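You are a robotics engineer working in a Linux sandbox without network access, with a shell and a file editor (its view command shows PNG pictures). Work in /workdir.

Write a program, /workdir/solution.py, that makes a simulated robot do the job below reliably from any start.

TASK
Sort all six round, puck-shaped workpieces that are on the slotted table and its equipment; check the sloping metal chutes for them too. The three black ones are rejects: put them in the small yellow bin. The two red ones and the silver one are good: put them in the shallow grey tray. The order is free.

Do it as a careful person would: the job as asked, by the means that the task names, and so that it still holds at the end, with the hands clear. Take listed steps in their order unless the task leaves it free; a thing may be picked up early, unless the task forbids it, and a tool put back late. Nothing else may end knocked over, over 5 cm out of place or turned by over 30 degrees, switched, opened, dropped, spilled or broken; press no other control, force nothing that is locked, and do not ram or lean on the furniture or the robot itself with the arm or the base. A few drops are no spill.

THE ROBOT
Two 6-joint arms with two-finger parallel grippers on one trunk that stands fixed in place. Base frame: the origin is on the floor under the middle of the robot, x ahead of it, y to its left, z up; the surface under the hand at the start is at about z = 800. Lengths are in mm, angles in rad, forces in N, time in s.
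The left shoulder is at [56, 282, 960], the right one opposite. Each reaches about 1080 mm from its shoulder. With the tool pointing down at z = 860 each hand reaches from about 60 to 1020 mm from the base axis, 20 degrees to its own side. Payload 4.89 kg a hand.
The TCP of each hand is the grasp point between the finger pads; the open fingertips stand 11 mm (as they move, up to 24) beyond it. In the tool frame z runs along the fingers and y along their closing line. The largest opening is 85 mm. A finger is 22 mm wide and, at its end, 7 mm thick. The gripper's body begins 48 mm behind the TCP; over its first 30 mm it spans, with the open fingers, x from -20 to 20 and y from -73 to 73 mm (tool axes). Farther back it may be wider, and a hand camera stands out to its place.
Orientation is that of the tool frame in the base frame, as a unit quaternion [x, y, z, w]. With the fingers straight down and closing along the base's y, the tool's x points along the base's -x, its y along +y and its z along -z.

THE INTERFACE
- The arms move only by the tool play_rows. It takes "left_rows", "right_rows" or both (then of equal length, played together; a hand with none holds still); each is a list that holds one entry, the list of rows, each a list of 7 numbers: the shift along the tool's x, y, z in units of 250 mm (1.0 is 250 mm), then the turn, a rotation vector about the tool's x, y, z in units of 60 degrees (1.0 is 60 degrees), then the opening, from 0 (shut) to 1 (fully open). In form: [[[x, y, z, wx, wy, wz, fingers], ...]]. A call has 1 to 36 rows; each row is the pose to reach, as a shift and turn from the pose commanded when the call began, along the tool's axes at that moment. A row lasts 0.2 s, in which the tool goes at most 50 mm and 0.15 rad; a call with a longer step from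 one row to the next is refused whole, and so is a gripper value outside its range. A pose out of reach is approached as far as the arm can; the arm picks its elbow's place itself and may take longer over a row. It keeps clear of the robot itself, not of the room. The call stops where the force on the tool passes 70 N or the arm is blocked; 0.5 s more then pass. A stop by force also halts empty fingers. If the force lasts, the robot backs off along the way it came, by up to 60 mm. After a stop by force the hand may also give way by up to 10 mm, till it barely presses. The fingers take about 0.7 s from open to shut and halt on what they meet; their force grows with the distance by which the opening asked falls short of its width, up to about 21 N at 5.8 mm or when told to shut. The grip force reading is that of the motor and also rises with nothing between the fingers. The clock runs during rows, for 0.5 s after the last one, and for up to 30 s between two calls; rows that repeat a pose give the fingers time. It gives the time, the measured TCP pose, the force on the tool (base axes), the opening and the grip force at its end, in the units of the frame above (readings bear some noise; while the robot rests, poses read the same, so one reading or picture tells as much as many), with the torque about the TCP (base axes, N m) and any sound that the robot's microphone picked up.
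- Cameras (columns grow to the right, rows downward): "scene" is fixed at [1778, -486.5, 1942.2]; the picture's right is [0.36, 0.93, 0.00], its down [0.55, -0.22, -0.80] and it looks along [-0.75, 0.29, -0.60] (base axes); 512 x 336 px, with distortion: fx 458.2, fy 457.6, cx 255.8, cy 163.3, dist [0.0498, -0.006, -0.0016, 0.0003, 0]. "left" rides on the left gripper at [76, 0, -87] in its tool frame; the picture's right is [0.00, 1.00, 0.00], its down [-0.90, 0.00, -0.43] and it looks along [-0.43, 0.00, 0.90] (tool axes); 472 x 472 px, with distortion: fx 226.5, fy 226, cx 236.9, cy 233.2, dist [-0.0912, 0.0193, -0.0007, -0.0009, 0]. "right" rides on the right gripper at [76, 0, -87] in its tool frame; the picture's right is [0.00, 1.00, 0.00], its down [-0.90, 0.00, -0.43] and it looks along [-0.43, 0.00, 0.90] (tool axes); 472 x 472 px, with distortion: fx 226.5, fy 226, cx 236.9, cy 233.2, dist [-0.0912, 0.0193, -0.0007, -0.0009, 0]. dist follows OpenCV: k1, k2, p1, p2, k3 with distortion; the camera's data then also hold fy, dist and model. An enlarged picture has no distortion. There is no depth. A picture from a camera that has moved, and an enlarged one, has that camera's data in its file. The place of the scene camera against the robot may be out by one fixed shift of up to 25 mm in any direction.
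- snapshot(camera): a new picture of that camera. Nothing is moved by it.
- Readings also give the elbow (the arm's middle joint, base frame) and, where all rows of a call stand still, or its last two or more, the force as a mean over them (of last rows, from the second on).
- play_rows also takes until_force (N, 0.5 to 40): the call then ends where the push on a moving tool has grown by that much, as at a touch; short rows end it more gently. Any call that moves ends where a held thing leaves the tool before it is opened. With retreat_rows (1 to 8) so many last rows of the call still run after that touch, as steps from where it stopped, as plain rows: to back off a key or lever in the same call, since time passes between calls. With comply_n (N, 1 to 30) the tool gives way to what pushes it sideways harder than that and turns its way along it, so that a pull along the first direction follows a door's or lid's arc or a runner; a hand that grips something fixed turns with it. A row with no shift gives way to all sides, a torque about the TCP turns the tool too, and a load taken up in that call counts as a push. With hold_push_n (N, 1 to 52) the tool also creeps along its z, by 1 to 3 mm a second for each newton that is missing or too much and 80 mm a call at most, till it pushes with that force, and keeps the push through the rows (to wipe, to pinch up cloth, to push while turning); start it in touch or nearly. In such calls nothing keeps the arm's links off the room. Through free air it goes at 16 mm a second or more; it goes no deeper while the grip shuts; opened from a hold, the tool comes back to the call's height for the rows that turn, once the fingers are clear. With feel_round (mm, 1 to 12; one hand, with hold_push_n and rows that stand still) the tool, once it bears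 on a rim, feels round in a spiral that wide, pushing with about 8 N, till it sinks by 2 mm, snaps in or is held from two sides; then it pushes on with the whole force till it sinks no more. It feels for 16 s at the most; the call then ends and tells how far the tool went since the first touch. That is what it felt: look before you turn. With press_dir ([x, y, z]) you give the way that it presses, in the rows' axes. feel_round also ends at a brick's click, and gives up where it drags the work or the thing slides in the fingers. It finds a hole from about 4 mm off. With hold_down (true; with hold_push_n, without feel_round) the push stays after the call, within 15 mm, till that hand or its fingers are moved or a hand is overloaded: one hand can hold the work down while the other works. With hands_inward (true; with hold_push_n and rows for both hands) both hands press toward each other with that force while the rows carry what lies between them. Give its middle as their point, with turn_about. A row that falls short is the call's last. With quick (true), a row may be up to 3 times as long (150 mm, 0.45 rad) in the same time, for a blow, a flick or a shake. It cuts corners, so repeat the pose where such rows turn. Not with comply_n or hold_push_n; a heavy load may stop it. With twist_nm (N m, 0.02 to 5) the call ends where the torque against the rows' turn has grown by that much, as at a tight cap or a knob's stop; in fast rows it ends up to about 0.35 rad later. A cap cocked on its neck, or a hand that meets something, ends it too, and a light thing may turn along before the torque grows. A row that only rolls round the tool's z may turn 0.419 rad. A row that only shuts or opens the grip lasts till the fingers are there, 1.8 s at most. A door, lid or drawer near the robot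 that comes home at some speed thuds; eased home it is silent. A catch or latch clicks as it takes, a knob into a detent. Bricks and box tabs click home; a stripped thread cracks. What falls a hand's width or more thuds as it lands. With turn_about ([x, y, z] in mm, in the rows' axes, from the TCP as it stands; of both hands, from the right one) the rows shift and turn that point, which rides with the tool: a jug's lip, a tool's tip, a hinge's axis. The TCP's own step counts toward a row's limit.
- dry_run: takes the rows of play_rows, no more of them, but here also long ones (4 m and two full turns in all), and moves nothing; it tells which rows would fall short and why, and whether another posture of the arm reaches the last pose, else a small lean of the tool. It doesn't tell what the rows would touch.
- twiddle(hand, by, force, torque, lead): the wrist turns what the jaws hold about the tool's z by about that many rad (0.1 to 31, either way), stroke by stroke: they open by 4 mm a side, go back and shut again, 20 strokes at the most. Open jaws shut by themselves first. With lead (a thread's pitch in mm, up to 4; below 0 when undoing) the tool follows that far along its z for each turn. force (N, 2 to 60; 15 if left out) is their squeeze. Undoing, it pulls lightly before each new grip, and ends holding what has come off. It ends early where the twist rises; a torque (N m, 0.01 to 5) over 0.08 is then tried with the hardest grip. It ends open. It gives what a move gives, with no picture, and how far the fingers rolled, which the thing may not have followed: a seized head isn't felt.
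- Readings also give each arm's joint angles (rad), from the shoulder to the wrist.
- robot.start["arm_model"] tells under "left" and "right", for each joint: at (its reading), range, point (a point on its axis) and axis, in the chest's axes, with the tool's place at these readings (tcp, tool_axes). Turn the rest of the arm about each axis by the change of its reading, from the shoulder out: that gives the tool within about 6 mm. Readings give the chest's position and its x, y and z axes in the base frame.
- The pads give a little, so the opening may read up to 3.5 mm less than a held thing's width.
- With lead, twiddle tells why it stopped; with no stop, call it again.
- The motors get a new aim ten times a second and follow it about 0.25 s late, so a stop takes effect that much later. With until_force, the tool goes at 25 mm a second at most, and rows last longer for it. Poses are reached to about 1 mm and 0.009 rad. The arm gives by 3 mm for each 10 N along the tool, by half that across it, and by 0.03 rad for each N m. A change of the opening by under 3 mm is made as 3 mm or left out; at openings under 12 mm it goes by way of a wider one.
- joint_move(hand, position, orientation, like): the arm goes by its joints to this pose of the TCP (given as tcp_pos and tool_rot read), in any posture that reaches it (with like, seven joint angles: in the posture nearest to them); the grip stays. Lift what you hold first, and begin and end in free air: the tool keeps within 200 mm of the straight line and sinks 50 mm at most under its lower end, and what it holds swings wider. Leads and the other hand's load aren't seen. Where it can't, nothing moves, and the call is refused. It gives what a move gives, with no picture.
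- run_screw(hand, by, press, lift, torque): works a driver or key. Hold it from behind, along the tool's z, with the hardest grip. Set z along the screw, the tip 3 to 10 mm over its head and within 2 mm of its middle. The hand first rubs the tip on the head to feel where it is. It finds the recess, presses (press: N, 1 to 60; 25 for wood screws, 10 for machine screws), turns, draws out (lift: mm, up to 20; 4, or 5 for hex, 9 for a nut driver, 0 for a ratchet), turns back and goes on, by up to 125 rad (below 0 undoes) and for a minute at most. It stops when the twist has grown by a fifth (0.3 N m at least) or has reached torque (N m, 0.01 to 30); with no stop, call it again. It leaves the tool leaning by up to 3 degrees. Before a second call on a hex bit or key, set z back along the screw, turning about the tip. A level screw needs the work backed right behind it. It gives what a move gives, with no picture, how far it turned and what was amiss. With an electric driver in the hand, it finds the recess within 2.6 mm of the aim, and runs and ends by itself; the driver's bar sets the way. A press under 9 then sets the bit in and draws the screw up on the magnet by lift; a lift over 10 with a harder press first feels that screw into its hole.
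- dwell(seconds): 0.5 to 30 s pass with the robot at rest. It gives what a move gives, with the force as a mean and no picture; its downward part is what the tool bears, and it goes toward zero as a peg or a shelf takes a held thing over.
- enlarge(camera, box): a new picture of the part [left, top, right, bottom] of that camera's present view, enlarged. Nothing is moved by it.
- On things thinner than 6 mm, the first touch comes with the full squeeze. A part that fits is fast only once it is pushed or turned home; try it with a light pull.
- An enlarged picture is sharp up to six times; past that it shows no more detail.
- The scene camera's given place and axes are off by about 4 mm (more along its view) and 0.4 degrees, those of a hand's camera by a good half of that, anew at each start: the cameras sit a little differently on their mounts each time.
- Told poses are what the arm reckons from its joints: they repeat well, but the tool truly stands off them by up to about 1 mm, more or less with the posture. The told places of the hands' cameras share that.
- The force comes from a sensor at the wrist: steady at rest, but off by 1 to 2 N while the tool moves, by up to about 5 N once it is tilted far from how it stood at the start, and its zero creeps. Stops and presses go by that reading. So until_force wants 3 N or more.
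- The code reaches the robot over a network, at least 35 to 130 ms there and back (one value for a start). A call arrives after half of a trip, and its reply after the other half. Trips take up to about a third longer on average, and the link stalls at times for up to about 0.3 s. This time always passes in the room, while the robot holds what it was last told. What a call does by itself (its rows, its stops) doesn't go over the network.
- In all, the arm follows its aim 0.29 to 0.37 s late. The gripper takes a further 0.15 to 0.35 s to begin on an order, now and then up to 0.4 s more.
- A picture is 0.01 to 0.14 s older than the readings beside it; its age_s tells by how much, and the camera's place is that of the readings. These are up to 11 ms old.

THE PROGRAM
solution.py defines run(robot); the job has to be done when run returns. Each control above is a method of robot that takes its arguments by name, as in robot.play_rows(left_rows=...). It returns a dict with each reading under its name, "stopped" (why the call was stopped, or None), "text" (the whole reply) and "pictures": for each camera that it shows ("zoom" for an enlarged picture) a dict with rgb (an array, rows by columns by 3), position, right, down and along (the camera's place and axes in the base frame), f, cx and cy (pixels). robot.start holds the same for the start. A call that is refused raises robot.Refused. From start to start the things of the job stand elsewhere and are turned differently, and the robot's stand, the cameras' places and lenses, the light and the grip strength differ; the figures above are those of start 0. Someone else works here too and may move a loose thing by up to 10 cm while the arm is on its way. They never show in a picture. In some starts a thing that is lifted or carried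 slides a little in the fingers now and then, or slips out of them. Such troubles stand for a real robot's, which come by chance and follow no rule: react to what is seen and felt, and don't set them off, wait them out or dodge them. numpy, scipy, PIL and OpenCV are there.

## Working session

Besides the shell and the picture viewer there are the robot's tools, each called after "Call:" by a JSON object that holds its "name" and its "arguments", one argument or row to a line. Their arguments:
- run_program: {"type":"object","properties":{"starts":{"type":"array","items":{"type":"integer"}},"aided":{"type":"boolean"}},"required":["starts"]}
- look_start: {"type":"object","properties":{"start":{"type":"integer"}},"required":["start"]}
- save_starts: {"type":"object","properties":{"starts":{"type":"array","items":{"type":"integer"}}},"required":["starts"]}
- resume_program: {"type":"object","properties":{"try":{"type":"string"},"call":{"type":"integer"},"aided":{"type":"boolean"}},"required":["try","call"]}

Start 0 reads:
t: 0.0
left_tcp_pos: [647.2, 269.5, 1103.3]
left_tool_rot: [0.0, 1.0, 0.0, 0.0]
left_ft_force: [0.0, 0.0, 0.0]
left_wrist_torque: [0.0, 0.0, 0.0]
left_grip_width: 85.1
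left_gripper_force: 0.1
left_joint angles: [0.028, 0.237, 0.0, 1.403, 1.641, 1.571, 0.028]
left_elbow: [159.9, 409.9, 1373.2]
right_tcp_pos: [533.7, -171.8, 1129.1]
right_tool_rot: [0.0, 1.0, 0.0, 0.0]
right_ft_force: [0.0, 0.0, 0.0]
right_wrist_torque: [0.0, 0.0, 0.0]
right_grip_width: 85.1
right_gripper_force: 0.1
right_joint angles: [0.229, 0.061, 0.0, 1.543, 1.604, 1.571, 0.23]
right_elbow: [84.0, -407.0, 1384.0]
chest position: [-0.1, 0.1, 959.8]
chest axes: [[1.0, 0.0, 0.0], [0.0, 1.0, 0.0], [0.0, 0.0, 1.0]]
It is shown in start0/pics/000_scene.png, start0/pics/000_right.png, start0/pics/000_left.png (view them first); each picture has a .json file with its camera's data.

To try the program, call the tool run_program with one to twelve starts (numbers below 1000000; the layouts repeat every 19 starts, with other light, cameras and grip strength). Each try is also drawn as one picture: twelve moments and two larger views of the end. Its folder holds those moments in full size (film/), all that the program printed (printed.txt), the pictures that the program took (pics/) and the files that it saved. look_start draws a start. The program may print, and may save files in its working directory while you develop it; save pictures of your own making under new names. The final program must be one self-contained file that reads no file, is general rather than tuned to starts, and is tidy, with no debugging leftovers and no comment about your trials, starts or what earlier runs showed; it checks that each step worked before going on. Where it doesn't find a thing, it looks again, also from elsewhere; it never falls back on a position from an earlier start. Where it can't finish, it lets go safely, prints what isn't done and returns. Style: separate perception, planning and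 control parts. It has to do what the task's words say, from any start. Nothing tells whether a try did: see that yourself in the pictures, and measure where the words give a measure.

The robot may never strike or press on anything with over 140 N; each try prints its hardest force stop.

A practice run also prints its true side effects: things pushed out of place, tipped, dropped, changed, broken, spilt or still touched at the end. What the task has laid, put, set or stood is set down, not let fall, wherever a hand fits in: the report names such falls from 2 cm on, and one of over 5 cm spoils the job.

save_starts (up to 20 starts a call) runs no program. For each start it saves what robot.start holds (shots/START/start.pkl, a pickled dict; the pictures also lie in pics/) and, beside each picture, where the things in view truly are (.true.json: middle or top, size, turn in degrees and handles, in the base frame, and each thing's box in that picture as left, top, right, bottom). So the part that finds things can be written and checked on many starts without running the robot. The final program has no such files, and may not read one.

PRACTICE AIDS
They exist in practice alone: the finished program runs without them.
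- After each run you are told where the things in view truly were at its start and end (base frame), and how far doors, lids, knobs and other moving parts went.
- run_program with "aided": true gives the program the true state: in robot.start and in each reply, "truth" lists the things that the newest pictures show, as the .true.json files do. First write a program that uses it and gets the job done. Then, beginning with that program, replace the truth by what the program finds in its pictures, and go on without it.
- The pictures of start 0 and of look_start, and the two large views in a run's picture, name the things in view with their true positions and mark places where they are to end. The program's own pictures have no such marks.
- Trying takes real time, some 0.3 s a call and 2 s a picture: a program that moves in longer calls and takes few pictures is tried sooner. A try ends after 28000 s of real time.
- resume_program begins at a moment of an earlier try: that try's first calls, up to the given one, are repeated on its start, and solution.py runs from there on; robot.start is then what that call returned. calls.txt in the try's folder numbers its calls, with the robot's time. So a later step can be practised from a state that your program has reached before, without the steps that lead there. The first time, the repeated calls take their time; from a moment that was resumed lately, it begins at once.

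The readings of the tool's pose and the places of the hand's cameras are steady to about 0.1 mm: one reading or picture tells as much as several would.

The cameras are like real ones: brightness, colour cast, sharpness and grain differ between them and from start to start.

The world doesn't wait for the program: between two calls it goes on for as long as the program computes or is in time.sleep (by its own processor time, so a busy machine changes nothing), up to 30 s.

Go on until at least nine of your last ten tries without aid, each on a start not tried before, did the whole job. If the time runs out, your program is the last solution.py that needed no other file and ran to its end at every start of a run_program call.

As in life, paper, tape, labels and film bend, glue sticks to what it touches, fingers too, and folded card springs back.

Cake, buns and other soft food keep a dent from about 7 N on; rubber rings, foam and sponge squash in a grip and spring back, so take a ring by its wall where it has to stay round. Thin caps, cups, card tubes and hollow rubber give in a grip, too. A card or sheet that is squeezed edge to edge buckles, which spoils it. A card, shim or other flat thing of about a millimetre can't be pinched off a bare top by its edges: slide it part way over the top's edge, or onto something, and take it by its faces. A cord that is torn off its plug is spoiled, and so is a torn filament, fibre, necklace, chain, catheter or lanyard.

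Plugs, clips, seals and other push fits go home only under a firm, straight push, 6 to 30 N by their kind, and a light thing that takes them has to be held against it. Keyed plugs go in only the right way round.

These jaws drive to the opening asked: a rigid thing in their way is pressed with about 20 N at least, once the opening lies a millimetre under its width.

```bash
cd /workdir; ls -laR . | head -50; cat start0/pics/*.json; nproc; free -g; python3 -c "import numpy, scipy, cv2, PIL; print(numpy.__version__, scipy.__version__, cv2.__version__, PIL.__version__)"; python3 --version
```

```text
.:
total 16
drwxr-xr-x  4 agent agent 4096 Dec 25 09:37 .
drwxr-xr-x 22 root  root  4096 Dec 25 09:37 ..
drwxr-xr-x  2 agent agent 4096 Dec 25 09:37 pics
drwxr-xr-x  3 agent agent 4096 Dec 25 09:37 start0

./pics:
total 8
drwxr-xr-x 2 agent agent 4096 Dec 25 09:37 .
drwxr-xr-x 4 agent agent 4096 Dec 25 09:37 ..

./start0:
total 12
drwxr-xr-x 3 agent agent 4096 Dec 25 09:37 .
drwxr-xr-x 4 agent agent 4096 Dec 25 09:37 ..
drwxr-xr-x 2 agent agent 4096 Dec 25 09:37 pics

./start0/pics:
total 948
drwxr-xr-x 2 agent agent   4096 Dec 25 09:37 .
drwxr-xr-x 3 agent agent   4096 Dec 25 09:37 ..
-rw-r--r-- 1 agent agent    272 Jan  1  1970 000_left.json
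-rw-r--r-- 1 agent agent 308596 Jan  1  1970 000_left.png
-rw-r--r-- 1 agent agent    275 Jan  1  1970 000_right.json
-rw-r--r-- 1 agent agent 327127 Jan  1  1970 000_right.png
-rw-r--r-- 1 agent agent    275 Jan  1  1970 000_scene.json
-rw-r--r-- 1 agent agent 307723 Jan  1  1970 000_scene.png
{"position": [572.1, 269.2, 1189.8], "right": [-0.0, 1.0, -0.0021], "down": [0.9029, 0.0009, 0.4298], "along": [0.4298, -0.0019, -0.9029], "f": 226.5, "cx": 236.9, "cy": 233.2, "fy": 226.0, "dist": [-0.0912, 0.0193, -0.0007, -0.0009, 0], "model": "radial", "age_s": 0.101}{"position": [457.4, -172.4, 1215.4], "right": [0.0006, 1.0, -0.0018], "down": [0.9029, 0.0003, 0.4297], "along": [0.4297, -0.0018, -0.9029], "f": 226.5, "cx": 236.9, "cy": 233.2, "fy": 226.0, "dist": [-0.0912, 0.0193, -0.0007, -0.0009, 0], "model": "radial", "age_s": 0.124}{"position": [1778.0, -486.5, 1942.2], "right": [0.3635, 0.9316, 0.0], "down": [0.5545, -0.2164, -0.8035], "along": [-0.7486, 0.2921, -0.5952], "f": 458.2, "cx": 255.8, "cy": 163.3, "fy": 457.6, "dist": [0.0498, -0.006, -0.0016, 0.0003, 0], "model": "radial", "age_s": 0.119}2
               total        used        free      shared  buff/cache   available
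Mem:               3           0           3           0           0           3
Swap:              0           0           0
2.3.5 1.16.1 4.12.0 12.3.0
Python 3.13.15
```

View /workdir/start0/pics/000_scene.png

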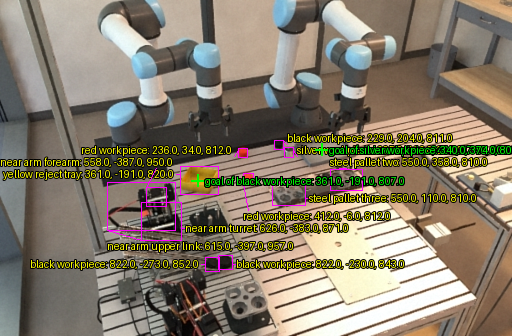

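View /workdir/start0/pics/000_right.png

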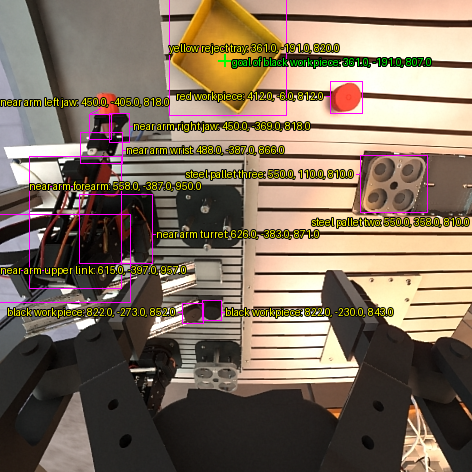

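View /workdir/start0/pics/000_left.png

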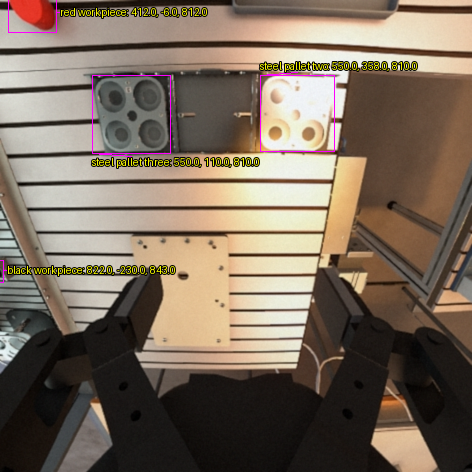

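Call:
{"name": "save_starts", "arguments": {
  "starts": [0,1,2,3,4,5,6,7,8,9,10,11,12,13,14,15,16,17,18]
}}

```text
shots/0: start.pkl, pics/000_scene.true.json, pics/000_right.true.json, pics/000_left.true.json
shots/1: start.pkl, pics/000_scene.true.json, pics/000_right.true.json, pics/000_left.true.json
shots/2: start.pkl, pics/000_scene.true.json, pics/000_right.true.json, pics/000_left.true.json
shots/3: start.pkl, pics/000_scene.true.json, pics/000_right.true.json, pics/000_left.true.json
shots/4: start.pkl, pics/000_scene.true.json, pics/000_right.true.json, pics/000_left.true.json
shots/5: start.pkl, pics/000_scene.true.json, pics/000_right.true.json, pics/000_left.true.json
shots/6: start.pkl, pics/000_scene.true.json, pics/000_right.true.json, pics/000_left.true.json
shots/7: start.pkl, pics/000_scene.true.json, pics/000_right.true.json, pics/000_left.true.json
shots/8: start.pkl, pics/000_scene.true.json, pics/000_right.true.json, pics/000_left.true.json
shots/9: start.pkl, pics/000_scene.true.json, pics/000_right.true.json, pics/000_left.true.json
shots/10: start.pkl, pics/000_scene.true.json, pics/000_right.true.json, pics/000_left.true.json
shots/11: start.pkl, pics/000_scene.true.json, pics/000_right.true.json, pics/000_left.true.json
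shots/12: start.pkl, pics/000_scene.true.json, pics/000_right.true.json, pics/000_left.true.json
shots/13: start.pkl, pics/000_scene.true.json, pics/000_right.true.json, pics/000_left.true.json
shots/14: start.pkl, pics/000_scene.true.json, pics/000_right.true.json, pics/000_left.true.json
shots/15: start.pkl, pics/000_scene.true.json, pics/000_right.true.json, pics/000_left.true.json
shots/16: start.pkl, pics/000_scene.true.json, pics/000_right.true.json, pics/000_left.true.json
shots/17: start.pkl, pics/000_scene.true.json, pics/000_right.true.json, pics/000_left.true.json
shots/18: start.pkl, pics/000_scene.true.json, pics/000_right.true.json, pics/000_left.true.json
```

```bash
cd /workdir; ls -R shots/0; cat shots/0/pics/000_scene.true.json; echo; python3 -c "
import pickle
d=pickle.load(open('shots/0/start.pkl','rb'))
for k,v in d.items():
    if k=='pictures':
        for c,p in v.items():
            print(c,{a:(b.shape if a=='rgb' else b) for a,b in p.items()})
    else: print(k,repr(v))
"
```

```text
shots/0:
pics
start.pkl

shots/0/pics:
000_left.json
000_left.png
000_left.true.json
000_right.json
000_right.png
000_right.true.json
000_scene.json
000_scene.png
000_scene.true.json
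{"time_s": 0.0, "things": [{"name": "black workpiece", "centre": [229.0, 204.0, 811.0], "size": [40.0, 40.0, 22.0], "yaw": -54.0, "tilt": 0, "foot_top_z": [800.0, 822.0], "box": [274, 140, 283, 149]}, {"name": "yellow reject tray", "centre": [361.0, -191.0, 820.0], "size": [120.0, 110.0, 40.0], "yaw": -126.0, "tilt": 0, "foot_top_z": [800.0, 840.0], "box": [180, 166, 218, 194]}, {"name": "black workpiece", "centre": [822.0, -230.0, 843.0], "size": [40.0, 40.0, 22.0], "yaw": -90.0, "tilt": 0, "foot_top_z": [832.0, 854.0], "box": [218, 255, 232, 269]}, {"name": "black workpiece", "centre": [822.0, -273.0, 852.0], "size": [40.0, 40.0, 22.0], "yaw": -90.0, "tilt": 30, "foot_top_z": [832.0, 871.0], "box": [205, 257, 219, 271]}, {"name": "red workpiece", "centre": [236.0, 34.0, 812.0], "size": [40.0, 40.0, 25.0], "yaw": 94.0, "tilt": 0, "foot_top_z": [800.0, 825.0], "box": [238, 148, 247, 157]}, {"name": "grey stock tray", "top": [340.0, 374.0, 803.0], "size": [210.0, 150.0], "yaw": -90.0}, {"name": "red workpiece", "centre": [412.0, -6.0, 812.0], "size": [40.0, 40.0, 25.0], "yaw": 51.0, "tilt": 0, "foot_top_z": [800.0, 825.0], "box": [243, 173, 253, 184]}, {"name": "silver workpiece", "centre": [295.0, 222.0, 812.0], "size": [40.0, 40.0, 25.0], "yaw": 176.0, "tilt": 0, "foot_top_z": [800.0, 825.0], "box": [284, 147, 293, 157]}, {"name": "near arm forearm", "centre": [558.0, -387.0, 950.0], "handles": [[559.0, -387.0, 946.0]], "moves": "turns", "axis": [0.0, -1.0, 0.0], "pivot": [613.0, -387.0, 1005.0], "now": 48.0, "shut_open": [-30.0, 60.0], "box": [146, 187, 166, 206]}, {"name": "near arm upper link", "centre": [615.0, -397.0, 957.0], "moves": "turns", "axis": [0.0, -1.0, 0.0], "pivot": [613.0, -387.0, 890.0], "now": 0.0, "shut_open": [-12.0, 40.0], "box": [107, 182, 175, 230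]}, {"name": "steel pallet two", "centre": [550.0, 358.0, 810.0], "size": [104.0, 104.0, 14.0], "yaw": -90.0, "tilt": 0, "foot_top_z": [803.0, 817.0], "box": [330, 169, 362, 190]}, {"name": "near arm wrist", "centre": [488.0, -387.0, 866.0], "moves": "turns", "axis": [0.0, -1.0, 0.0], "pivot": [503.0, -387.0, 882.0], "now": 2.0, "shut_open": [-60.0, 70.0]}, {"name": "near arm turret", "centre": [626.0, -383.0, 871.0], "moves": "turns", "axis": [0.0, 0.0, 1.0], "pivot": [613.0, -387.0, 824.0], "now": 0.0, "shut_open": [-110.0, 12.0], "box": [141, 202, 181, 240]}, {"name": "steel pallet three", "centre": [550.0, 110.0, 810.0], "size": [104.0, 104.0, 14.0], "yaw": -90.0, "tilt": 0, "foot_top_z": [803.0, 817.0], "box": [272, 182, 305, 205]}, {"name": "near arm right jaw", "centre": [450.0, -369.0, 818.0], "moves": "slides", "axis": [0.0, 1.0, 0.0], "now": -0.0, "shut_open": [-4.0, 17.0]}, {"name": "near arm left jaw", "centre": [450.0, -405.0, 818.0], "moves": "slides", "axis": [0.0, -1.0, 0.0], "now": -0.0, "shut_open": [-4.0, 17.0]}]}
stopped None
text 't: 0.0\nleft_tcp_pos: [647.2, 269.5, 1103.3]\nleft_tool_rot: [0.0, 1.0, 0.0, 0.0]\nleft_ft_force: [0.0, 0.0, 0.0]\nleft_wrist_torque: [0.0, 0.0, 0.0]\nleft_grip_width: 85.1\nleft_gripper_force: 0.1\nleft_joint angles: [0.028, 0.237, 0.0, 1.403, 1.641, 1.571, 0.028]\nleft_elbow: [159.9, 409.9, 1373.2]\nright_tcp_pos: [533.7, -171.8, 1129.1]\nright_tool_rot: [0.0, 1.0, 0.0, 0.0]\nright_ft_force: [0.0, 0.0, 0.0]\nright_wrist_torque: [0.0, 0.0, 0.0]\nright_grip_width: 85.1\nright_gripper_force: 0.1\nright_joint angles: [0.229, 0.061, 0.0, 1.543, 1.604, 1.571, 0.23]\nright_elbow: [84.0, -407.0, 1384.0]\nchest position: [-0.1, 0.1, 959.8]\nchest axes: [[1.0, 0.0, 0.0], [0.0, 1.0, 0.0], [0.0, 0.0, 1.0]]'
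t 0.0
left_tcp_pos [647.2, 269.5, 1103.3]
left_tool_rot [0.0, 1.0, 0.0, 0.0]
left_ft_force [0.0, 0.0, 0.0]
left_wrist_torque [0.0, 0.0, 0.0]
left_grip_width 85.1
left_gripper_force 0.1
left_joint angles [0.028, 0.237, 0.0, 1.403, 1.641, 1.571, 0.028]
left_elbow [159.9, 409.9, 1373.2]
right_tcp_pos [533.7, -171.8, 1129.1]
right_tool_rot [0.0, 1.0, 0.0, 0.0]
right_ft_force [0.0, 0.0, 0.0]
right_wrist_torque [0.0, 0.0, 0.0]
right_grip_width 85.1
right_gripper_force 0.1
right_joint angles [0.229, 0.061, 0.0, 1.543, 1.604, 1.571, 0.23]
right_elbow [84.0, -407.0, 1384.0]
chest position [-0.1, 0.1, 959.8]
chest axes [[1.0, 0.0, 0.0], [0.0, 1.0, 0.0], [0.0, 0.0, 1.0]]
scene {'position': array([1778. , -486.5, 1942.2]), 'right': array([0.3635, 0.9316, 0.    ]), 'down': array([ 0.5545, -0.2164, -0.8035]), 'along': array([-0.7486,  0.2921, -0.5952]), 'f': 458.2, 'cx': 255.8, 'cy': 163.3, 'fy': 457.6, 'dist': array([ 0.0498, -0.006 , -0.0016,  0.0003,  0.    ]), 'model': 'radial', 'age_s': 0.119, 'rgb': (336, 512, 3)}
right {'position': array([ 457.4, -172.4, 1215.4]), 'right': array([ 6.0e-04,  1.0e+00, -1.8e-03]), 'down': array([9.029e-01, 3.000e-04, 4.297e-01]), 'along': array([ 0.4297, -0.0018, -0.9029]), 'f': 226.5, 'cx': 236.9, 'cy': 233.2, 'fy': 226.0, 'dist': array([-0.0912,  0.0193, -0.0007, -0.0009,  0.    ]), 'model': 'radial', 'age_s': 0.124, 'rgb': (472, 472, 3)}
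left {'position': array([ 572.1,  269.2, 1189.8]), 'right': array([-0.    ,  1.    , -0.0021]), 'down': array([9.029e-01, 9.000e-04, 4.298e-01]), 'along': array([ 0.4298, -0.0019, -0.9029]), 'f': 226.5, 'cx': 236.9, 'cy': 233.2, 'fy': 226.0, 'dist': array([-0.0912,  0.0193, -0.0007, -0.0009,  0.    ]), 'model': 'radial', 'age_s': 0.101, 'rgb': (472, 472, 3)}
arm_model {'left': {'at': [0.02827, 0.23806, 0.0, 1.40359, 1.64113, 1.5708, 0.02827], 'range': [[-2.96706, 2.96706], [-1.65806, 1.95477], [0.0, 0.0], [0.03491, 2.86234], [-1.15192, 4.76475], [-2.96706, 2.96706], [-3.05433, 3.05433]], 'point': [[60.0, 420.0, 0.0], [56.1, 282.1, 0.0], [56.1, 282.1, 0.0], [160.0, 410.2, 413.0], [550.9, 399.1, 385.3], [547.3, 272.2, 385.3], [647.2, 269.4, 285.2]], 'axis': [[0.0, 0.0, -1.0], [0.0282, 0.9996, 0.0], [0.0, 0.0, 0.0], [0.0282, 0.9996, 0.0], [-0.0282, -0.9996, 0.0], [0.9996, -0.0282, -0.0005], [0.0005, 0.0, 1.0]], 'slides': [False, False, False, False, False, False, False], 'tcp': [647.1, 269.3, 143.2], 'tool_axes': [[-1.0, -0.0001, 0.0005], [-0.0001, 1.0, 0.0], [-0.0005, 0.0, -1.0]]}, 'right': {'at': [0.22934, 0.06109, 0.0, 1.54287, 1.60343, 1.57045, 0.22969], 'range': [[-2.96706, 2.96706], [-1.65806, 1.95477], [0.0, 0.0], [0.03491, 2.86234], [-1.15192, 4.76475], [-2.96706, 2.96706], [-3.05433, 3.05433]], 'point': [[60.0, -420.0, 0.0], [28.6, -285.6, 0.0], [28.6, -285.6, 0.0], [83.7, -407.3, 424.2], [465.2, -318.3, 411.2], [436.3, -194.6, 411.2], [533.7, -171.8, 311.2]], 'axis': [[0.0, 0.0, 1.0], [-0.2272, 0.9738, 0.0], [0.0, 0.0, 0.0], [-0.2272, 0.9738, 0.0], [0.2272, -0.9738, 0.0], [-0.9738, -0.2272, 0.0005], [-0.0006, 0.0002, -1.0]], 'slides': [False, False, False, False, False, False, False], 'tcp': [533.6, -171.8, 169.1], 'tool_axes': [[-1.0, 0.0004, 0.0006], [0.0004, 1.0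, 0.0002], [-0.0006, 0.0002, -1.0]]}}
```

```bash
cd /workdir; mkdir -p dev; cat > dev/list.py <<'E'
import json,pickle,sys
for s in range(19):
    th={}
    for c in ['scene','left','right']:
        for t in json.load(open(f'shots/{s}/pics/000_{c}.true.json'))['things']:
            th[(t['name'],tuple(t.get('centre',t.get('top'))))]=t
    d=pickle.load(open(f'shots/{s}/start.pkl','rb'))
    print('---',s,d['left_tcp_pos'],d['right_tcp_pos'],d['scene']['position'] if 'scene' in d else d['pictures']['scene']['position'])
    for k in sorted(th):
        t=th[k]
        if 'near arm' in k[0] and 'turret' not in k[0] and 'jaw' not in k[0]: continue
        print('   ',k,t.get('size'),t.get('yaw'),t.get('tilt'),t.get('foot_top_z'),t.get('now'))
E
python3 dev/list.py
```

```text
--- 0 [647.2, 269.5, 1103.3] [533.7, -171.8, 1129.1] [1778.  -486.5 1942.2]
    ('black workpiece', (229.0, 204.0, 811.0)) [40.0, 40.0, 22.0] -54.0 0 [800.0, 822.0] None
    ('black workpiece', (822.0, -273.0, 852.0)) [40.0, 40.0, 22.0] -90.0 30 [832.0, 871.0] None
    ('black workpiece', (822.0, -230.0, 843.0)) [40.0, 40.0, 22.0] -90.0 0 [832.0, 854.0] None
    ('grey stock tray', (340.0, 374.0, 803.0)) [210.0, 150.0] -90.0 None None None
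    ('near arm left jaw', (450.0, -405.0, 818.0)) None None None None -0.0
    ('near arm right jaw', (450.0, -369.0, 818.0)) None None None None -0.0
    ('near arm turret', (626.0, -383.0, 871.0)) None None None None 0.0
    ('red workpiece', (236.0, 34.0, 812.0)) [40.0, 40.0, 25.0] 94.0 0 [800.0, 825.0] None
    ('red workpiece', (412.0, -6.0, 812.0)) [40.0, 40.0, 25.0] 51.0 0 [800.0, 825.0] None
    ('silver workpiece', (295.0, 222.0, 812.0)) [40.0, 40.0, 25.0] 176.0 0 [800.0, 825.0] None
    ('steel pallet three', (550.0, 110.0, 810.0)) [104.0, 104.0, 14.0] -90.0 0 [803.0, 817.0] None
    ('steel pallet two', (550.0, 358.0, 810.0)) [104.0, 104.0, 14.0] -90.0 0 [803.0, 817.0] None
    ('yellow reject tray', (361.0, -191.0, 820.0)) [120.0, 110.0, 40.0] -126.0 0 [800.0, 840.0] None
--- 1 [545.4, 128.7, 1080.6] [479.2, -292.3, 1140.4] [1165.4 -295.2 1461.8]
    ('black workpiece', (298.0, 81.0, 811.0)) [40.0, 40.0, 22.0] -50.0 0 [800.0, 822.0] None
    ('black workpiece', (822.0, -223.0, 852.0)) [40.0, 40.0, 22.0] -90.0 30 [832.0, 871.0] None
    ('black workpiece', (822.0, -180.0, 843.0)) [40.0, 40.0, 22.0] -90.0 0 [832.0, 854.0] None
    ('grey stock tray', (340.0, 250.0, 803.0)) [210.0, 150.0] -90.0 None None None
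    ('grey stock tray', (340.0, 250.0, 811.0)) [220.0, 160.0, 22.0] -90.0 0 [800.0, 822.0] None
    ('near arm left jaw', (450.0, -355.0, 818.0)) None None None None -0.0
    ('near arm right jaw', (450.0, -319.0, 818.0)) None None None None -0.0
    ('near arm turret', (626.0, -333.0, 871.0)) None None None None 0.0
    ('red workpiece', (347.0, -4.0, 812.0)) [40.0, 40.0, 25.0] 169.0 0 [800.0, 825.0] None
    ('red workpiece', (461.0, 49.0, 812.0)) [40.0, 40.0, 25.0] -25.0 0 [800.0, 825.0] None
    ('silver workpiece', (266.0, -74.0, 812.0)) [40.0, 40.0, 25.0] 119.0 0 [800.0, 825.0] None
    ('steel pallet three', (550.0, 160.0, 810.0)) [104.0, 104.0, 14.0] -90.0 0 [803.0, 817.0] None
    ('yellow reject tray', (420.0, -172.0, 820.0)) [120.0, 110.0, 40.0] -99.0 0 [800.0, 840.0] None
--- 2 [512.5, 226.5, 1141.3] [536.7, -161.5, 1147.8] [1499.6  431.2 1659. ]
    ('black workpiece', (362.0, 75.0, 811.0)) [40.0, 40.0, 22.0] -177.0 0 [800.0, 822.0] None
    ('black workpiece', (822.0, -223.0, 852.0)) [40.0, 40.0, 22.0] -90.0 30 [832.0, 871.0] None
    ('black workpiece', (822.0, -180.0, 843.0)) [40.0, 40.0, 22.0] -90.0 0 [832.0, 854.0] None
    ('grey stock tray', (282.0, 300.0, 803.0)) [210.0, 150.0] -90.0 None None None
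    ('near arm left jaw', (450.0, -355.0, 818.0)) None None None None -0.0
    ('near arm right jaw', (450.0, -319.0, 818.0)) None None None None -0.0
    ('near arm turret', (626.0, -333.0, 871.0)) None None None None 0.0
    ('red workpiece', (258.0, 134.0, 812.0)) [40.0, 40.0, 25.0] 72.0 0 [800.0, 825.0] None
    ('red workpiece', (362.0, 143.0, 812.0)) [40.0, 40.0, 25.0] -115.0 0 [800.0, 825.0] None
    ('silver workpiece', (257.0, 51.0, 812.0)) [40.0, 40.0, 25.0] 59.0 0 [800.0, 825.0] None
    ('steel pallet three', (550.0, 160.0, 810.0)) [104.0, 104.0, 14.0] -90.0 0 [803.0, 817.0] None
    ('steel pallet two', (550.0, 408.0, 810.0)) [104.0, 104.0, 14.0] -90.0 0 [803.0, 817.0] None
    ('yellow reject tray', (376.0, -137.0, 820.0)) [120.0, 110.0, 40.0] 23.0 0 [800.0, 840.0] None
--- 3 [552.9, 300.2, 1126.5] [550.2, -106.8, 1097.0] [1251.   -87.7 1566.2]
    ('black workpiece', (356.0, 270.0, 811.0)) [40.0, 40.0, 22.0] -119.0 0 [800.0, 822.0] None
    ('black workpiece', (872.0, -173.0, 852.0)) [40.0, 40.0, 22.0] -90.0 30 [832.0, 871.0] None
    ('black workpiece', (872.0, -131.0, 843.0)) [40.0, 40.0, 22.0] -90.0 0 [832.0, 854.0] None
    ('grey stock tray', (390.0, 501.0, 803.0)) [210.0, 150.0] -90.0 None None None
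    ('near arm left jaw', (500.0, -305.0, 818.0)) None None None None -0.0
    ('near arm right jaw', (500.0, -269.0, 818.0)) None None None None -0.0
    ('near arm turret', (676.0, -284.0, 871.0)) None None None None 0.0
    ('red workpiece', (298.0, 146.0, 812.0)) [40.0, 40.0, 25.0] 89.0 0 [800.0, 825.0] None
    ('red workpiece', (477.0, 172.0, 812.0)) [40.0, 40.0, 25.0] 100.0 0 [800.0, 825.0] None
    ('silver workpiece', (365.0, -25.0, 812.0)) [40.0, 40.0, 25.0] -22.0 0 [800.0, 825.0] None
    ('steel pallet three', (600.0, 210.0, 810.0)) [104.0, 104.0, 14.0] -90.0 0 [803.0, 817.0] None
    ('steel pallet two', (600.0, 458.0, 810.0)) [104.0, 104.0, 14.0] -90.0 0 [803.0, 817.0] None
    ('yellow reject tray', (488.0, -5.0, 820.0)) [120.0, 110.0, 40.0] -141.0 0 [800.0, 840.0] None
--- 4 [687.6, 414.2, 1076.5] [527.4, -190.6, 1109.1] [1026.6  259.  1724.6]
    ('black workpiece', (384.0, 92.0, 811.0)) [40.0, 40.0, 22.0] 77.0 0 [800.0, 822.0] None
    ('black workpiece', (822.0, -173.0, 852.0)) [40.0, 40.0, 22.0] -90.0 30 [832.0, 871.0] None
    ('black workpiece', (822.0, -131.0, 843.0)) [40.0, 40.0, 22.0] -90.0 0 [832.0, 854.0] None
    ('grey stock tray', (405.0, 350.0, 803.0)) [210.0, 150.0] -90.0 None None None
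    ('near arm left jaw', (450.0, -305.0, 818.0)) None None None None -0.0
    ('near arm right jaw', (450.0, -269.0, 818.0)) None None None None -0.0
    ('near arm turret', (626.0, -284.0, 871.0)) None None None None 0.0
    ('red workpiece', (230.0, 112.0, 812.0)) [40.0, 40.0, 25.0] -111.0 0 [800.0, 825.0] None
    ('red workpiece', (458.0, 109.0, 812.0)) [40.0, 40.0, 25.0] -78.0 0 [800.0, 825.0] None
    ('silver workpiece', (311.0, 73.0, 812.0)) [40.0, 40.0, 25.0] 85.0 0 [800.0, 825.0] None
    ('steel pallet three', (550.0, 210.0, 810.0)) [104.0, 104.0, 14.0] -90.0 0 [803.0, 817.0] None
    ('steel pallet two', (550.0, 458.0, 810.0)) [104.0, 104.0, 14.0] -90.0 0 [803.0, 817.0] None
    ('yellow reject tray', (320.0, -45.0, 820.0)) [120.0, 110.0, 40.0] -17.0 0 [800.0, 840.0] None
--- 5 [543.8, 403.3, 1156.4] [543.8, -135.2, 1159.7] [1477.8 -218.7 1750.5]
    ('black workpiece', (469.0, 49.0, 811.0)) [40.0, 40.0, 22.0] 152.0 0 [800.0, 822.0] None
    ('black workpiece', (822.0, -223.0, 852.0)) [40.0, 40.0, 22.0] -90.0 30 [832.0, 871.0] None
    ('black workpiece', (822.0, -180.0, 843.0)) [40.0, 40.0, 22.0] -90.0 0 [832.0, 854.0] None
    ('grey stock tray', (340.0, 432.0, 803.0)) [210.0, 150.0] -90.0 None None None
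    ('grey stock tray', (340.0, 432.0, 811.0)) [220.0, 160.0, 22.0] -90.0 0 [800.0, 822.0] None
    ('near arm left jaw', (450.0, -355.0, 818.0)) None None None None -0.0
    ('near arm right jaw', (450.0, -319.0, 818.0)) None None None None -0.0
    ('near arm turret', (626.0, -333.0, 871.0)) None None None None 0.0
    ('red workpiece', (327.0, 250.0, 812.0)) [40.0, 40.0, 25.0] 138.0 0 [800.0, 825.0] None
    ('red workpiece', (449.0, 247.0, 812.0)) [40.0, 40.0, 25.0] -148.0 0 [800.0, 825.0] None
    ('silver workpiece', (226.0, 230.0, 812.0)) [40.0, 40.0, 25.0] 102.0 0 [800.0, 825.0] None
    ('steel pallet two', (550.0, 408.0, 810.0)) [104.0, 104.0, 14.0] -90.0 0 [803.0, 817.0] None
    ('yellow reject tray', (282.0, 29.0, 820.0)) [120.0, 110.0, 40.0] -102.0 0 [800.0, 840.0] None
--- 6 [602.2, 191.3, 1077.4] [646.2, -345.2, 1117.9] [ 924.3 -380.1 1708.8]
    ('black workpiece', (354.0, 136.0, 811.0)) [40.0, 40.0, 22.0] -145.0 0 [800.0, 822.0] None
    ('black workpiece', (822.0, -273.0, 852.0)) [40.0, 40.0, 22.0] -90.0 30 [832.0, 871.0] None
    ('black workpiece', (822.0, -230.0, 843.0)) [40.0, 40.0, 22.0] -90.0 0 [832.0, 854.0] None
    ('grey stock tray', (340.0, 336.0, 803.0)) [210.0, 150.0] -90.0 None None None
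    ('near arm left jaw', (450.0, -405.0, 818.0)) None None None None -0.0
    ('near arm right jaw', (450.0, -369.0, 818.0)) None None None None -0.0
    ('near arm turret', (626.0, -383.0, 871.0)) None None None None 0.0
    ('red workpiece', (229.0, 60.0, 812.0)) [40.0, 40.0, 25.0] -124.0 0 [800.0, 825.0] None
    ('red workpiece', (255.0, -5.0, 812.0)) [40.0, 40.0, 25.0] 8.0 0 [800.0, 825.0] None
    ('silver workpiece', (261.0, -96.0, 812.0)) [40.0, 40.0, 25.0] -128.0 0 [800.0, 825.0] None
    ('steel pallet three', (550.0, 110.0, 810.0)) [104.0, 104.0, 14.0] -90.0 0 [803.0, 817.0] None
    ('steel pallet two', (550.0, 358.0, 810.0)) [104.0, 104.0, 14.0] -90.0 0 [803.0, 817.0] None
    ('yellow reject tray', (403.0, -213.0, 820.0)) [120.0, 110.0, 40.0] -27.0 0 [800.0, 840.0] None
--- 7 [481.6, 288.3, 1103.8] [531.2, -179.5, 1151.0] [1101.    57.5 1716.2]
    ('black workpiece', (499.0, 278.0, 811.0)) [40.0, 40.0, 22.0] 47.0 0 [800.0, 822.0] None
    ('black workpiece', (872.0, -223.0, 852.0)) [40.0, 40.0, 22.0] -90.0 30 [832.0, 871.0] None
    ('black workpiece', (872.0, -180.0, 843.0)) [40.0, 40.0, 22.0] -90.0 0 [832.0, 854.0] None
    ('grey stock tray', (356.0, 300.0, 803.0)) [210.0, 150.0] -90.0 None None None
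    ('grey stock tray', (356.0, 300.0, 811.0)) [220.0, 160.0, 22.0] -90.0 0 [800.0, 822.0] None
    ('near arm right jaw', (500.0, -319.0, 818.0)) None None None None -0.0
    ('near arm turret', (676.0, -333.0, 871.0)) None None None None 0.0
    ('red workpiece', (328.0, 103.0, 812.0)) [40.0, 40.0, 25.0] -119.0 0 [800.0, 825.0] None
    ('red workpiece', (481.0, 166.0, 812.0)) [40.0, 40.0, 25.0] 84.0 0 [800.0, 825.0] None
    ('silver workpiece', (433.0, 100.0, 812.0)) [40.0, 40.0, 25.0] -93.0 0 [800.0, 825.0] None
    ('steel pallet three', (600.0, 160.0, 810.0)) [104.0, 104.0, 14.0] -90.0 0 [803.0, 817.0] None
    ('steel pallet two', (600.0, 408.0, 810.0)) [104.0, 104.0, 14.0] -90.0 0 [803.0, 817.0] None
    ('yellow reject tray', (479.0, -64.0, 820.0)) [120.0, 110.0, 40.0] 98.0 0 [800.0, 840.0] None
--- 8 [616.1, 255.8, 1139.9] [518.7, -211.8, 1060.4] [1168.9 -153.  2016.7]
    ('black workpiece', (233.0, -73.0, 811.0)) [40.0, 40.0, 22.0] 58.0 0 [800.0, 822.0] None
    ('black workpiece', (822.0, -173.0, 852.0)) [40.0, 40.0, 22.0] -90.0 30 [832.0, 871.0] None
    ('black workpiece', (822.0, -131.0, 843.0)) [40.0, 40.0, 22.0] -90.0 0 [832.0, 854.0] None
    ('grey stock tray', (340.0, 274.0, 803.0)) [210.0, 150.0] -90.0 None None None
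    ('near arm left jaw', (450.0, -305.0, 818.0)) None None None None -0.0
    ('near arm right jaw', (450.0, -269.0, 818.0)) None None None None -0.0
    ('near arm turret', (626.0, -284.0, 871.0)) None None None None 0.0
    ('red air valve', (415.0, -319.0, 751.0)) None None None None 0.0
    ('red workpiece', (233.0, 26.0, 812.0)) [40.0, 40.0, 25.0] -64.0 0 [800.0, 825.0] None
    ('red workpiece', (359.0, 95.0, 812.0)) [40.0, 40.0, 25.0] -11.0 0 [800.0, 825.0] None
    ('silver workpiece', (314.0, 10.0, 812.0)) [40.0, 40.0, 25.0] -42.0 0 [800.0, 825.0] None
    ('steel pallet three', (550.0, 210.0, 810.0)) [104.0, 104.0, 14.0] -90.0 0 [803.0, 817.0] None
    ('yellow reject tray', (411.0, -110.0, 820.0)) [120.0, 110.0, 40.0] 100.0 0 [800.0, 840.0] None
--- 9 [547.9, 350.0, 1084.3] [557.3, -249.8, 1113.9] [1054.6 -277.8 1687.6]
    ('black workpiece', (270.0, 216.0, 811.0)) [40.0, 40.0, 22.0] -117.0 0 [800.0, 822.0] None
    ('black workpiece', (822.0, -273.0, 852.0)) [40.0, 40.0, 22.0] -90.0 30 [832.0, 871.0] None
    ('black workpiece', (822.0, -231.0, 843.0)) [40.0, 40.0, 22.0] -90.0 0 [832.0, 854.0] None
    ('grey stock tray', (340.0, 409.0, 803.0)) [210.0, 150.0] -90.0 None None None
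    ('grey stock tray', (340.0, 409.0, 811.0)) [220.0, 160.0, 22.0] -90.0 0 [800.0, 822.0] None
    ('near arm left jaw', (450.0, -405.0, 818.0)) None None None None -0.0
    ('near arm right jaw', (450.0, -369.0, 818.0)) None None None None -0.0
    ('near arm turret', (626.0, -384.0, 871.0)) None None None None 0.0
    ('red workpiece', (241.0, 35.0, 812.0)) [40.0, 40.0, 25.0] 179.0 0 [800.0, 825.0] None
    ('red workpiece', (386.0, 85.0, 812.0)) [40.0, 40.0, 25.0] -137.0 0 [800.0, 825.0] None
    ('silver workpiece', (228.0, 135.0, 812.0)) [40.0, 40.0, 25.0] 124.0 0 [800.0, 825.0] None
    ('steel pallet two', (550.0, 358.0, 810.0)) [104.0, 104.0, 14.0] -90.0 0 [803.0, 817.0] None
    ('yellow reject tray', (365.0, -125.0, 820.0)) [120.0, 110.0, 40.0] -75.0 0 [800.0, 840.0] None
--- 10 [623.9, 445.9, 1053.8] [533.3, -172.1, 1146.1] [1053.   211.6 1751.2]
    ('black workpiece', (425.0, 198.0, 811.0)) [40.0, 40.0, 22.0] -24.0 0 [800.0, 822.0] None
    ('black workpiece', (822.0, -223.0, 852.0)) [40.0, 40.0, 22.0] -90.0 30 [832.0, 871.0] None
    ('black workpiece', (822.0, -180.0, 843.0)) [40.0, 40.0, 22.0] -90.0 0 [832.0, 854.0] None
    ('grey stock tray', (340.0, 407.0, 803.0)) [210.0, 150.0] -90.0 None None None
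    ('grey stock tray', (340.0, 407.0, 811.0)) [220.0, 160.0, 22.0] -90.0 0 [800.0, 822.0] None
    ('near arm right jaw', (450.0, -319.0, 818.0)) None None None None -0.0
    ('near arm turret', (626.0, -333.0, 871.0)) None None None None 0.0
    ('red workpiece', (327.0, 223.0, 812.0)) [40.0, 40.0, 25.0] -140.0 0 [800.0, 825.0] None
    ('red workpiece', (437.0, 8.0, 812.0)) [40.0, 40.0, 25.0] 180.0 0 [800.0, 825.0] None
    ('silver workpiece', (251.0, 221.0, 812.0)) [40.0, 40.0, 25.0] 74.0 0 [800.0, 825.0] None
    ('steel pallet three', (550.0, 160.0, 810.0)) [104.0, 104.0, 14.0] -90.0 0 [803.0, 817.0] None
    ('steel pallet two', (550.0, 408.0, 810.0)) [104.0, 104.0, 14.0] -90.0 0 [803.0, 817.0] None
    ('yellow reject tray', (310.0, -7.0, 820.0)) [120.0, 110.0, 40.0] 135.0 0 [800.0, 840.0] None
--- 11 [615.3, 367.0, 1149.5] [524.5, -197.4, 1156.5] [1171.2  -51.9 1615.1]
    ('black workpiece', (471.0, 282.0, 811.0)) [40.0, 40.0, 22.0] -172.0 0 [800.0, 822.0] None
    ('black workpiece', (822.0, -223.0, 852.0)) [40.0, 40.0, 22.0] -90.0 30 [832.0, 871.0] None
    ('black workpiece', (822.0, -181.0, 843.0)) [40.0, 40.0, 22.0] -90.0 0 [832.0, 854.0] None
    ('grey stock tray', (340.0, 388.0, 803.0)) [210.0, 150.0] -90.0 None None None
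    ('near arm left jaw', (450.0, -355.0, 818.0)) None None None None -0.0
    ('near arm right jaw', (450.0, -319.0, 818.0)) None None None None -0.0
    ('near arm turret', (626.0, -334.0, 871.0)) None None None None 0.0
    ('red workpiece', (320.0, 179.0, 812.0)) [40.0, 40.0, 25.0] 90.0 0 [800.0, 825.0] None
    ('red workpiece', (431.0, 142.0, 812.0)) [40.0, 40.0, 25.0] 163.0 0 [800.0, 825.0] None
    ('silver workpiece', (245.0, -11.0, 812.0)) [40.0, 40.0, 25.0] 19.0 0 [800.0, 825.0] None
    ('steel pallet three', (550.0, 160.0, 810.0)) [104.0, 104.0, 14.0] -90.0 0 [803.0, 817.0] None
    ('steel pallet two', (550.0, 408.0, 810.0)) [104.0, 104.0, 14.0] -90.0 0 [803.0, 817.0] None
    ('yellow reject tray', (396.0, -83.0, 820.0)) [120.0, 110.0, 40.0] 86.0 0 [800.0, 840.0] None
--- 12 [537.2, 158.8, 1100.2] [564.7, -256.8, 1138.6] [1070.3  248.9 1668. ]
    ('black workpiece', (442.0, 7.0, 811.0)) [40.0, 40.0, 22.0] -104.0 0 [800.0, 822.0] None
    ('black workpiece', (822.0, -273.0, 852.0)) [40.0, 40.0, 22.0] -90.0 30 [832.0, 871.0] None
    ('black workpiece', (822.0, -231.0, 843.0)) [40.0, 40.0, 22.0] -90.0 0 [832.0, 854.0] None
    ('grey stock tray', (298.0, 250.0, 803.0)) [210.0, 150.0] -90.0 None None None
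    ('near arm left jaw', (450.0, -405.0, 818.0)) None None None None -0.0
    ('near arm right jaw', (450.0, -369.0, 818.0)) None None None None -0.0
    ('near arm turret', (626.0, -384.0, 871.0)) None None None None 0.0
    ('red workpiece', (445.0, 202.0, 812.0)) [40.0, 40.0, 25.0] -161.0 0 [800.0, 825.0] None
    ('red workpiece', (449.0, -199.0, 812.0)) [40.0, 40.0, 25.0] 103.0 0 [800.0, 825.0] None
    ('silver workpiece', (312.0, 67.0, 812.0)) [40.0, 40.0, 25.0] -14.0 0 [800.0, 825.0] None
    ('steel pallet three', (550.0, 110.0, 810.0)) [104.0, 104.0, 14.0] -90.0 0 [803.0, 817.0] None
    ('steel pallet two', (550.0, 358.0, 810.0)) [104.0, 104.0, 14.0] -90.0 0 [803.0, 817.0] None
    ('yellow reject tray', (314.0, -208.0, 820.0)) [120.0, 110.0, 40.0] -34.0 0 [800.0, 840.0] None
--- 13 [481.7, 287.1, 1153.3] [543.4, -137.2, 1136.0] [1167.5  484.8 1539.4]
    ('black workpiece', (436.0, 247.0, 811.0)) [40.0, 40.0, 22.0] 96.0 0 [800.0, 822.0] None
    ('black workpiece', (822.0, -173.0, 852.0)) [40.0, 40.0, 22.0] -90.0 30 [832.0, 871.0] None
    ('black workpiece', (822.0, -130.0, 843.0)) [40.0, 40.0, 22.0] -90.0 0 [832.0, 854.0] None
    ('grey stock tray', (340.0, 416.0, 803.0)) [210.0, 150.0] -90.0 None None None
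    ('near arm left jaw', (450.0, -305.0, 818.0)) None None None None -0.0
    ('near arm right jaw', (450.0, -269.0, 818.0)) None None None None -0.0
    ('near arm turret', (626.0, -283.0, 871.0)) None None None None 0.0
    ('red workpiece', (317.0, 18.0, 812.0)) [40.0, 40.0, 25.0] -111.0 0 [800.0, 825.0] None
    ('red workpiece', (387.0, 108.0, 812.0)) [40.0, 40.0, 25.0] 118.0 0 [800.0, 825.0] None
    ('silver workpiece', (275.0, 115.0, 812.0)) [40.0, 40.0, 25.0] -168.0 0 [800.0, 825.0] None
    ('steel pallet three', (550.0, 210.0, 810.0)) [104.0, 104.0, 14.0] -90.0 0 [803.0, 817.0] None
    ('steel pallet two', (550.0, 458.0, 810.0)) [104.0, 104.0, 14.0] -90.0 0 [803.0, 817.0] None
    ('yellow reject tray', (439.0, -49.0, 821.0)) [120.0, 110.0, 40.0] 60.0 1 [800.0, 843.0] None
--- 14 [463.2, 316.0, 1123.2] [537.0, -160.5, 1067.5] [1360.8  684.1 1756.5]
    ('black workpiece', (425.0, 241.0, 811.0)) [40.0, 40.0, 22.0] 42.0 0 [800.0, 822.0] None
    ('black workpiece', (822.0, -173.0, 852.0)) [40.0, 40.0, 22.0] -90.0 30 [832.0, 871.0] None
    ('black workpiece', (822.0, -131.0, 843.0)) [40.0, 40.0, 22.0] -90.0 0 [832.0, 854.0] None
    ('grey stock tray', (340.0, 399.0, 803.0)) [210.0, 150.0] -90.0 None None None
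    ('grey stock tray', (340.0, 399.0, 811.0)) [220.0, 160.0, 22.0] -90.0 0 [800.0, 822.0] None
    ('near arm left jaw', (450.0, -305.0, 818.0)) None None None None -0.0
    ('near arm right jaw', (450.0, -269.0, 818.0)) None None None None -0.0
    ('near arm turret', (626.0, -284.0, 871.0)) None None None None 0.0
    ('red workpiece', (292.0, 188.0, 812.0)) [40.0, 40.0, 25.0] -92.0 0 [800.0, 825.0] None
    ('red workpiece', (461.0, -31.0, 812.0)) [40.0, 40.0, 25.0] 19.0 0 [800.0, 825.0] None
    ('silver workpiece', (320.0, 86.0, 812.0)) [40.0, 40.0, 25.0] -31.0 0 [800.0, 825.0] None
    ('steel pallet three', (550.0, 210.0, 810.0)) [104.0, 104.0, 14.0] -90.0 0 [803.0, 817.0] None
    ('yellow reject tray', (329.0, -28.0, 820.0)) [120.0, 110.0, 40.0] 106.0 0 [800.0, 840.0] None
--- 15 [570.3, 211.3, 1121.7] [491.6, -268.7, 1128.0] [1211.4  254.8 1546.6]
    ('black workpiece', (236.0, -33.0, 811.0)) [40.0, 40.0, 22.0] -138.0 0 [800.0, 822.0] None
    ('black workpiece', (822.0, -273.0, 852.0)) [40.0, 40.0, 22.0] -90.0 30 [832.0, 871.0] None
    ('black workpiece', (822.0, -231.0, 843.0)) [40.0, 40.0, 22.0] -90.0 0 [832.0, 854.0] None
    ('grey stock tray', (340.0, 313.0, 803.0)) [210.0, 150.0] -90.0 None None None
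    ('near arm left jaw', (450.0, -405.0, 818.0)) None None None None -0.0
    ('near arm right jaw', (450.0, -369.0, 818.0)) None None None None -0.0
    ('near arm turret', (626.0, -384.0, 871.0)) None None None None 0.0
    ('red workpiece', (374.0, 119.0, 812.0)) [40.0, 40.0, 25.0] 44.0 0 [800.0, 825.0] None
    ('red workpiece', (458.0, 212.0, 812.0)) [40.0, 40.0, 25.0] 17.0 0 [800.0, 825.0] None
    ('silver workpiece', (460.0, -30.0, 812.0)) [40.0, 40.0, 25.0] 60.0 0 [800.0, 825.0] None
    ('steel pallet three', (550.0, 110.0, 810.0)) [104.0, 104.0, 14.0] -90.0 0 [803.0, 817.0] None
    ('steel pallet two', (550.0, 358.0, 810.0)) [104.0, 104.0, 14.0] -90.0 0 [803.0, 817.0] None
    ('yellow reject tray', (401.0, -187.0, 820.0)) [120.0, 110.0, 40.0] -155.0 0 [800.0, 840.0] None
--- 16 [537.1, 357.4, 1087.3] [552.7, -89.9, 1052.5] [1062.6  773.1 1534.5]
    ('black workpiece', (343.0, 283.0, 811.0)) [40.0, 40.0, 22.0] -97.0 0 [800.0, 822.0] None
    ('black workpiece', (872.0, -223.0, 852.0)) [40.0, 40.0, 22.0] -90.0 30 [832.0, 871.0] None
    ('black workpiece', (872.0, -181.0, 843.0)) [40.0, 40.0, 22.0] -90.0 0 [832.0, 854.0] None
    ('grey stock tray', (390.0, 466.0, 803.0)) [210.0, 150.0] -90.0 None None None
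    ('grey stock tray', (390.0, 466.0, 811.0)) [220.0, 160.0, 22.0] -90.0 0 [800.0, 822.0] None
    ('near arm right jaw', (500.0, -319.0, 818.0)) None None None None -0.0
    ('near arm turret', (676.0, -334.0, 871.0)) None None None None 0.0
    ('red workpiece', (414.0, 67.0, 812.0)) [40.0, 40.0, 25.0] 0.0 0 [800.0, 825.0] None
    ('red workpiece', (470.0, 145.0, 812.0)) [40.0, 40.0, 25.0] -165.0 0 [800.0, 825.0] None
    ('silver workpiece', (328.0, 128.0, 812.0)) [40.0, 40.0, 25.0] -46.0 0 [800.0, 825.0] None
    ('steel pallet three', (600.0, 160.0, 810.0)) [104.0, 104.0, 14.0] -90.0 0 [803.0, 817.0] None
    ('steel pallet two', (600.0, 408.0, 810.0)) [104.0, 104.0, 14.0] -90.0 0 [803.0, 817.0] None
    ('yellow reject tray', (410.0, -87.0, 820.0)) [120.0, 110.0, 40.0] 55.0 0 [800.0, 840.0] None
--- 17 [525.3, 194.1, 1093.6] [548.9, -235.3, 1148.0] [1096.6  223.2 1673. ]
    ('black workpiece', (479.0, 120.0, 811.0)) [40.0, 40.0, 22.0] -92.0 0 [800.0, 822.0] None
    ('black workpiece', (872.0, -173.0, 852.0)) [40.0, 40.0, 22.0] -90.0 30 [832.0, 871.0] None
    ('black workpiece', (872.0, -131.0, 843.0)) [40.0, 40.0, 22.0] -90.0 0 [832.0, 854.0] None
    ('grey stock tray', (390.0, 290.0, 803.0)) [210.0, 150.0] -90.0 None None None
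    ('grey stock tray', (390.0, 290.0, 811.0)) [220.0, 160.0, 22.0] -90.0 0 [800.0, 822.0] None
    ('near arm left jaw', (500.0, -305.0, 818.0)) None None None None -0.0
    ('near arm right jaw', (500.0, -269.0, 818.0)) None None None None -0.0
    ('near arm turret', (676.0, -284.0, 871.0)) None None None None 0.0
    ('red workpiece', (389.0, 131.0, 812.0)) [40.0, 40.0, 25.0] 92.0 0 [800.0, 825.0] None
    ('red workpiece', (512.0, 2.0, 812.0)) [40.0, 40.0, 25.0] -18.0 0 [800.0, 825.0] None
    ('silver workpiece', (495.0, -104.0, 812.0)) [40.0, 40.0, 25.0] -11.0 0 [800.0, 825.0] None
    ('steel pallet three', (600.0, 210.0, 810.0)) [104.0, 104.0, 14.0] -90.0 0 [803.0, 817.0] None
    ('yellow reject tray', (314.0, -20.0, 820.0)) [120.0, 110.0, 40.0] -145.0 0 [800.0, 840.0] None
--- 18 [558.0, 217.3, 1144.7] [510.4, -230.9, 1099.0] [ 540.1  905.4 1441.9]
    ('black workpiece', (414.0, 43.0, 811.0)) [40.0, 40.0, 22.0] -71.0 0 [800.0, 822.0] None
    ('black workpiece', (822.0, -273.0, 852.0)) [40.0, 40.0, 22.0] -90.0 30 [832.0, 871.0] None
    ('black workpiece', (822.0, -231.0, 843.0)) [40.0, 40.0, 22.0] -90.0 0 [832.0, 854.0] None
    ('grey stock tray', (340.0, 322.0, 803.0)) [210.0, 150.0] -90.0 None None None
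    ('near arm left jaw', (450.0, -405.0, 818.0)) None None None None -0.0
    ('near arm right jaw', (450.0, -369.0, 818.0)) None None None None -0.0
    ('near arm turret', (626.0, -384.0, 871.0)) None None None None 0.0
    ('red workpiece', (241.0, 116.0, 812.0)) [40.0, 40.0, 25.0] 103.0 0 [800.0, 825.0] None
    ('red workpiece', (242.0, -102.0, 812.0)) [40.0, 40.0, 25.0] 0.0 0 [800.0, 825.0] None
    ('silver workpiece', (351.0, 62.0, 812.0)) [40.0, 40.0, 25.0] -166.0 0 [800.0, 825.0] None
    ('steel pallet three', (550.0, 110.0, 810.0)) [104.0, 104.0, 14.0] -90.0 0 [803.0, 817.0] None
    ('steel pallet two', (550.0, 358.0, 810.0)) [104.0, 104.0, 14.0] -90.0 0 [803.0, 817.0] None
    ('yellow reject tray', (364.0, -60.0, 820.0)) [120.0, 110.0, 40.0] 5.0 0 [800.0, 840.0] None
```

```bash
cd /workdir; cat > dev/mont.py <<'E'
import pickle,numpy as np,cv2
ims=[]
for s in range(19):
    d=pickle.load(open(f'shots/{s}/start.pkl','rb'))
    p=d['pictures'] if 'pictures' in d else d
    im=p['scene']['rgb'].copy()
    cv2.putText(im,str(s),(5,25),0,0.9,(255,255,0),2)
    ims.append(im)
ims.append(np.zeros_like(ims[0]))
for k in range(2):
    sub=ims[k*10:k*10+10]+[ims[-1]]*2
    M=np.vstack([np.hstack(sub[i*3:i*3+3]) for i in range(4)])
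    cv2.imwrite(f'dev/m{k}.png',M[...,::-1])
E
python3 dev/mont.py
```

```text
(no output)
```

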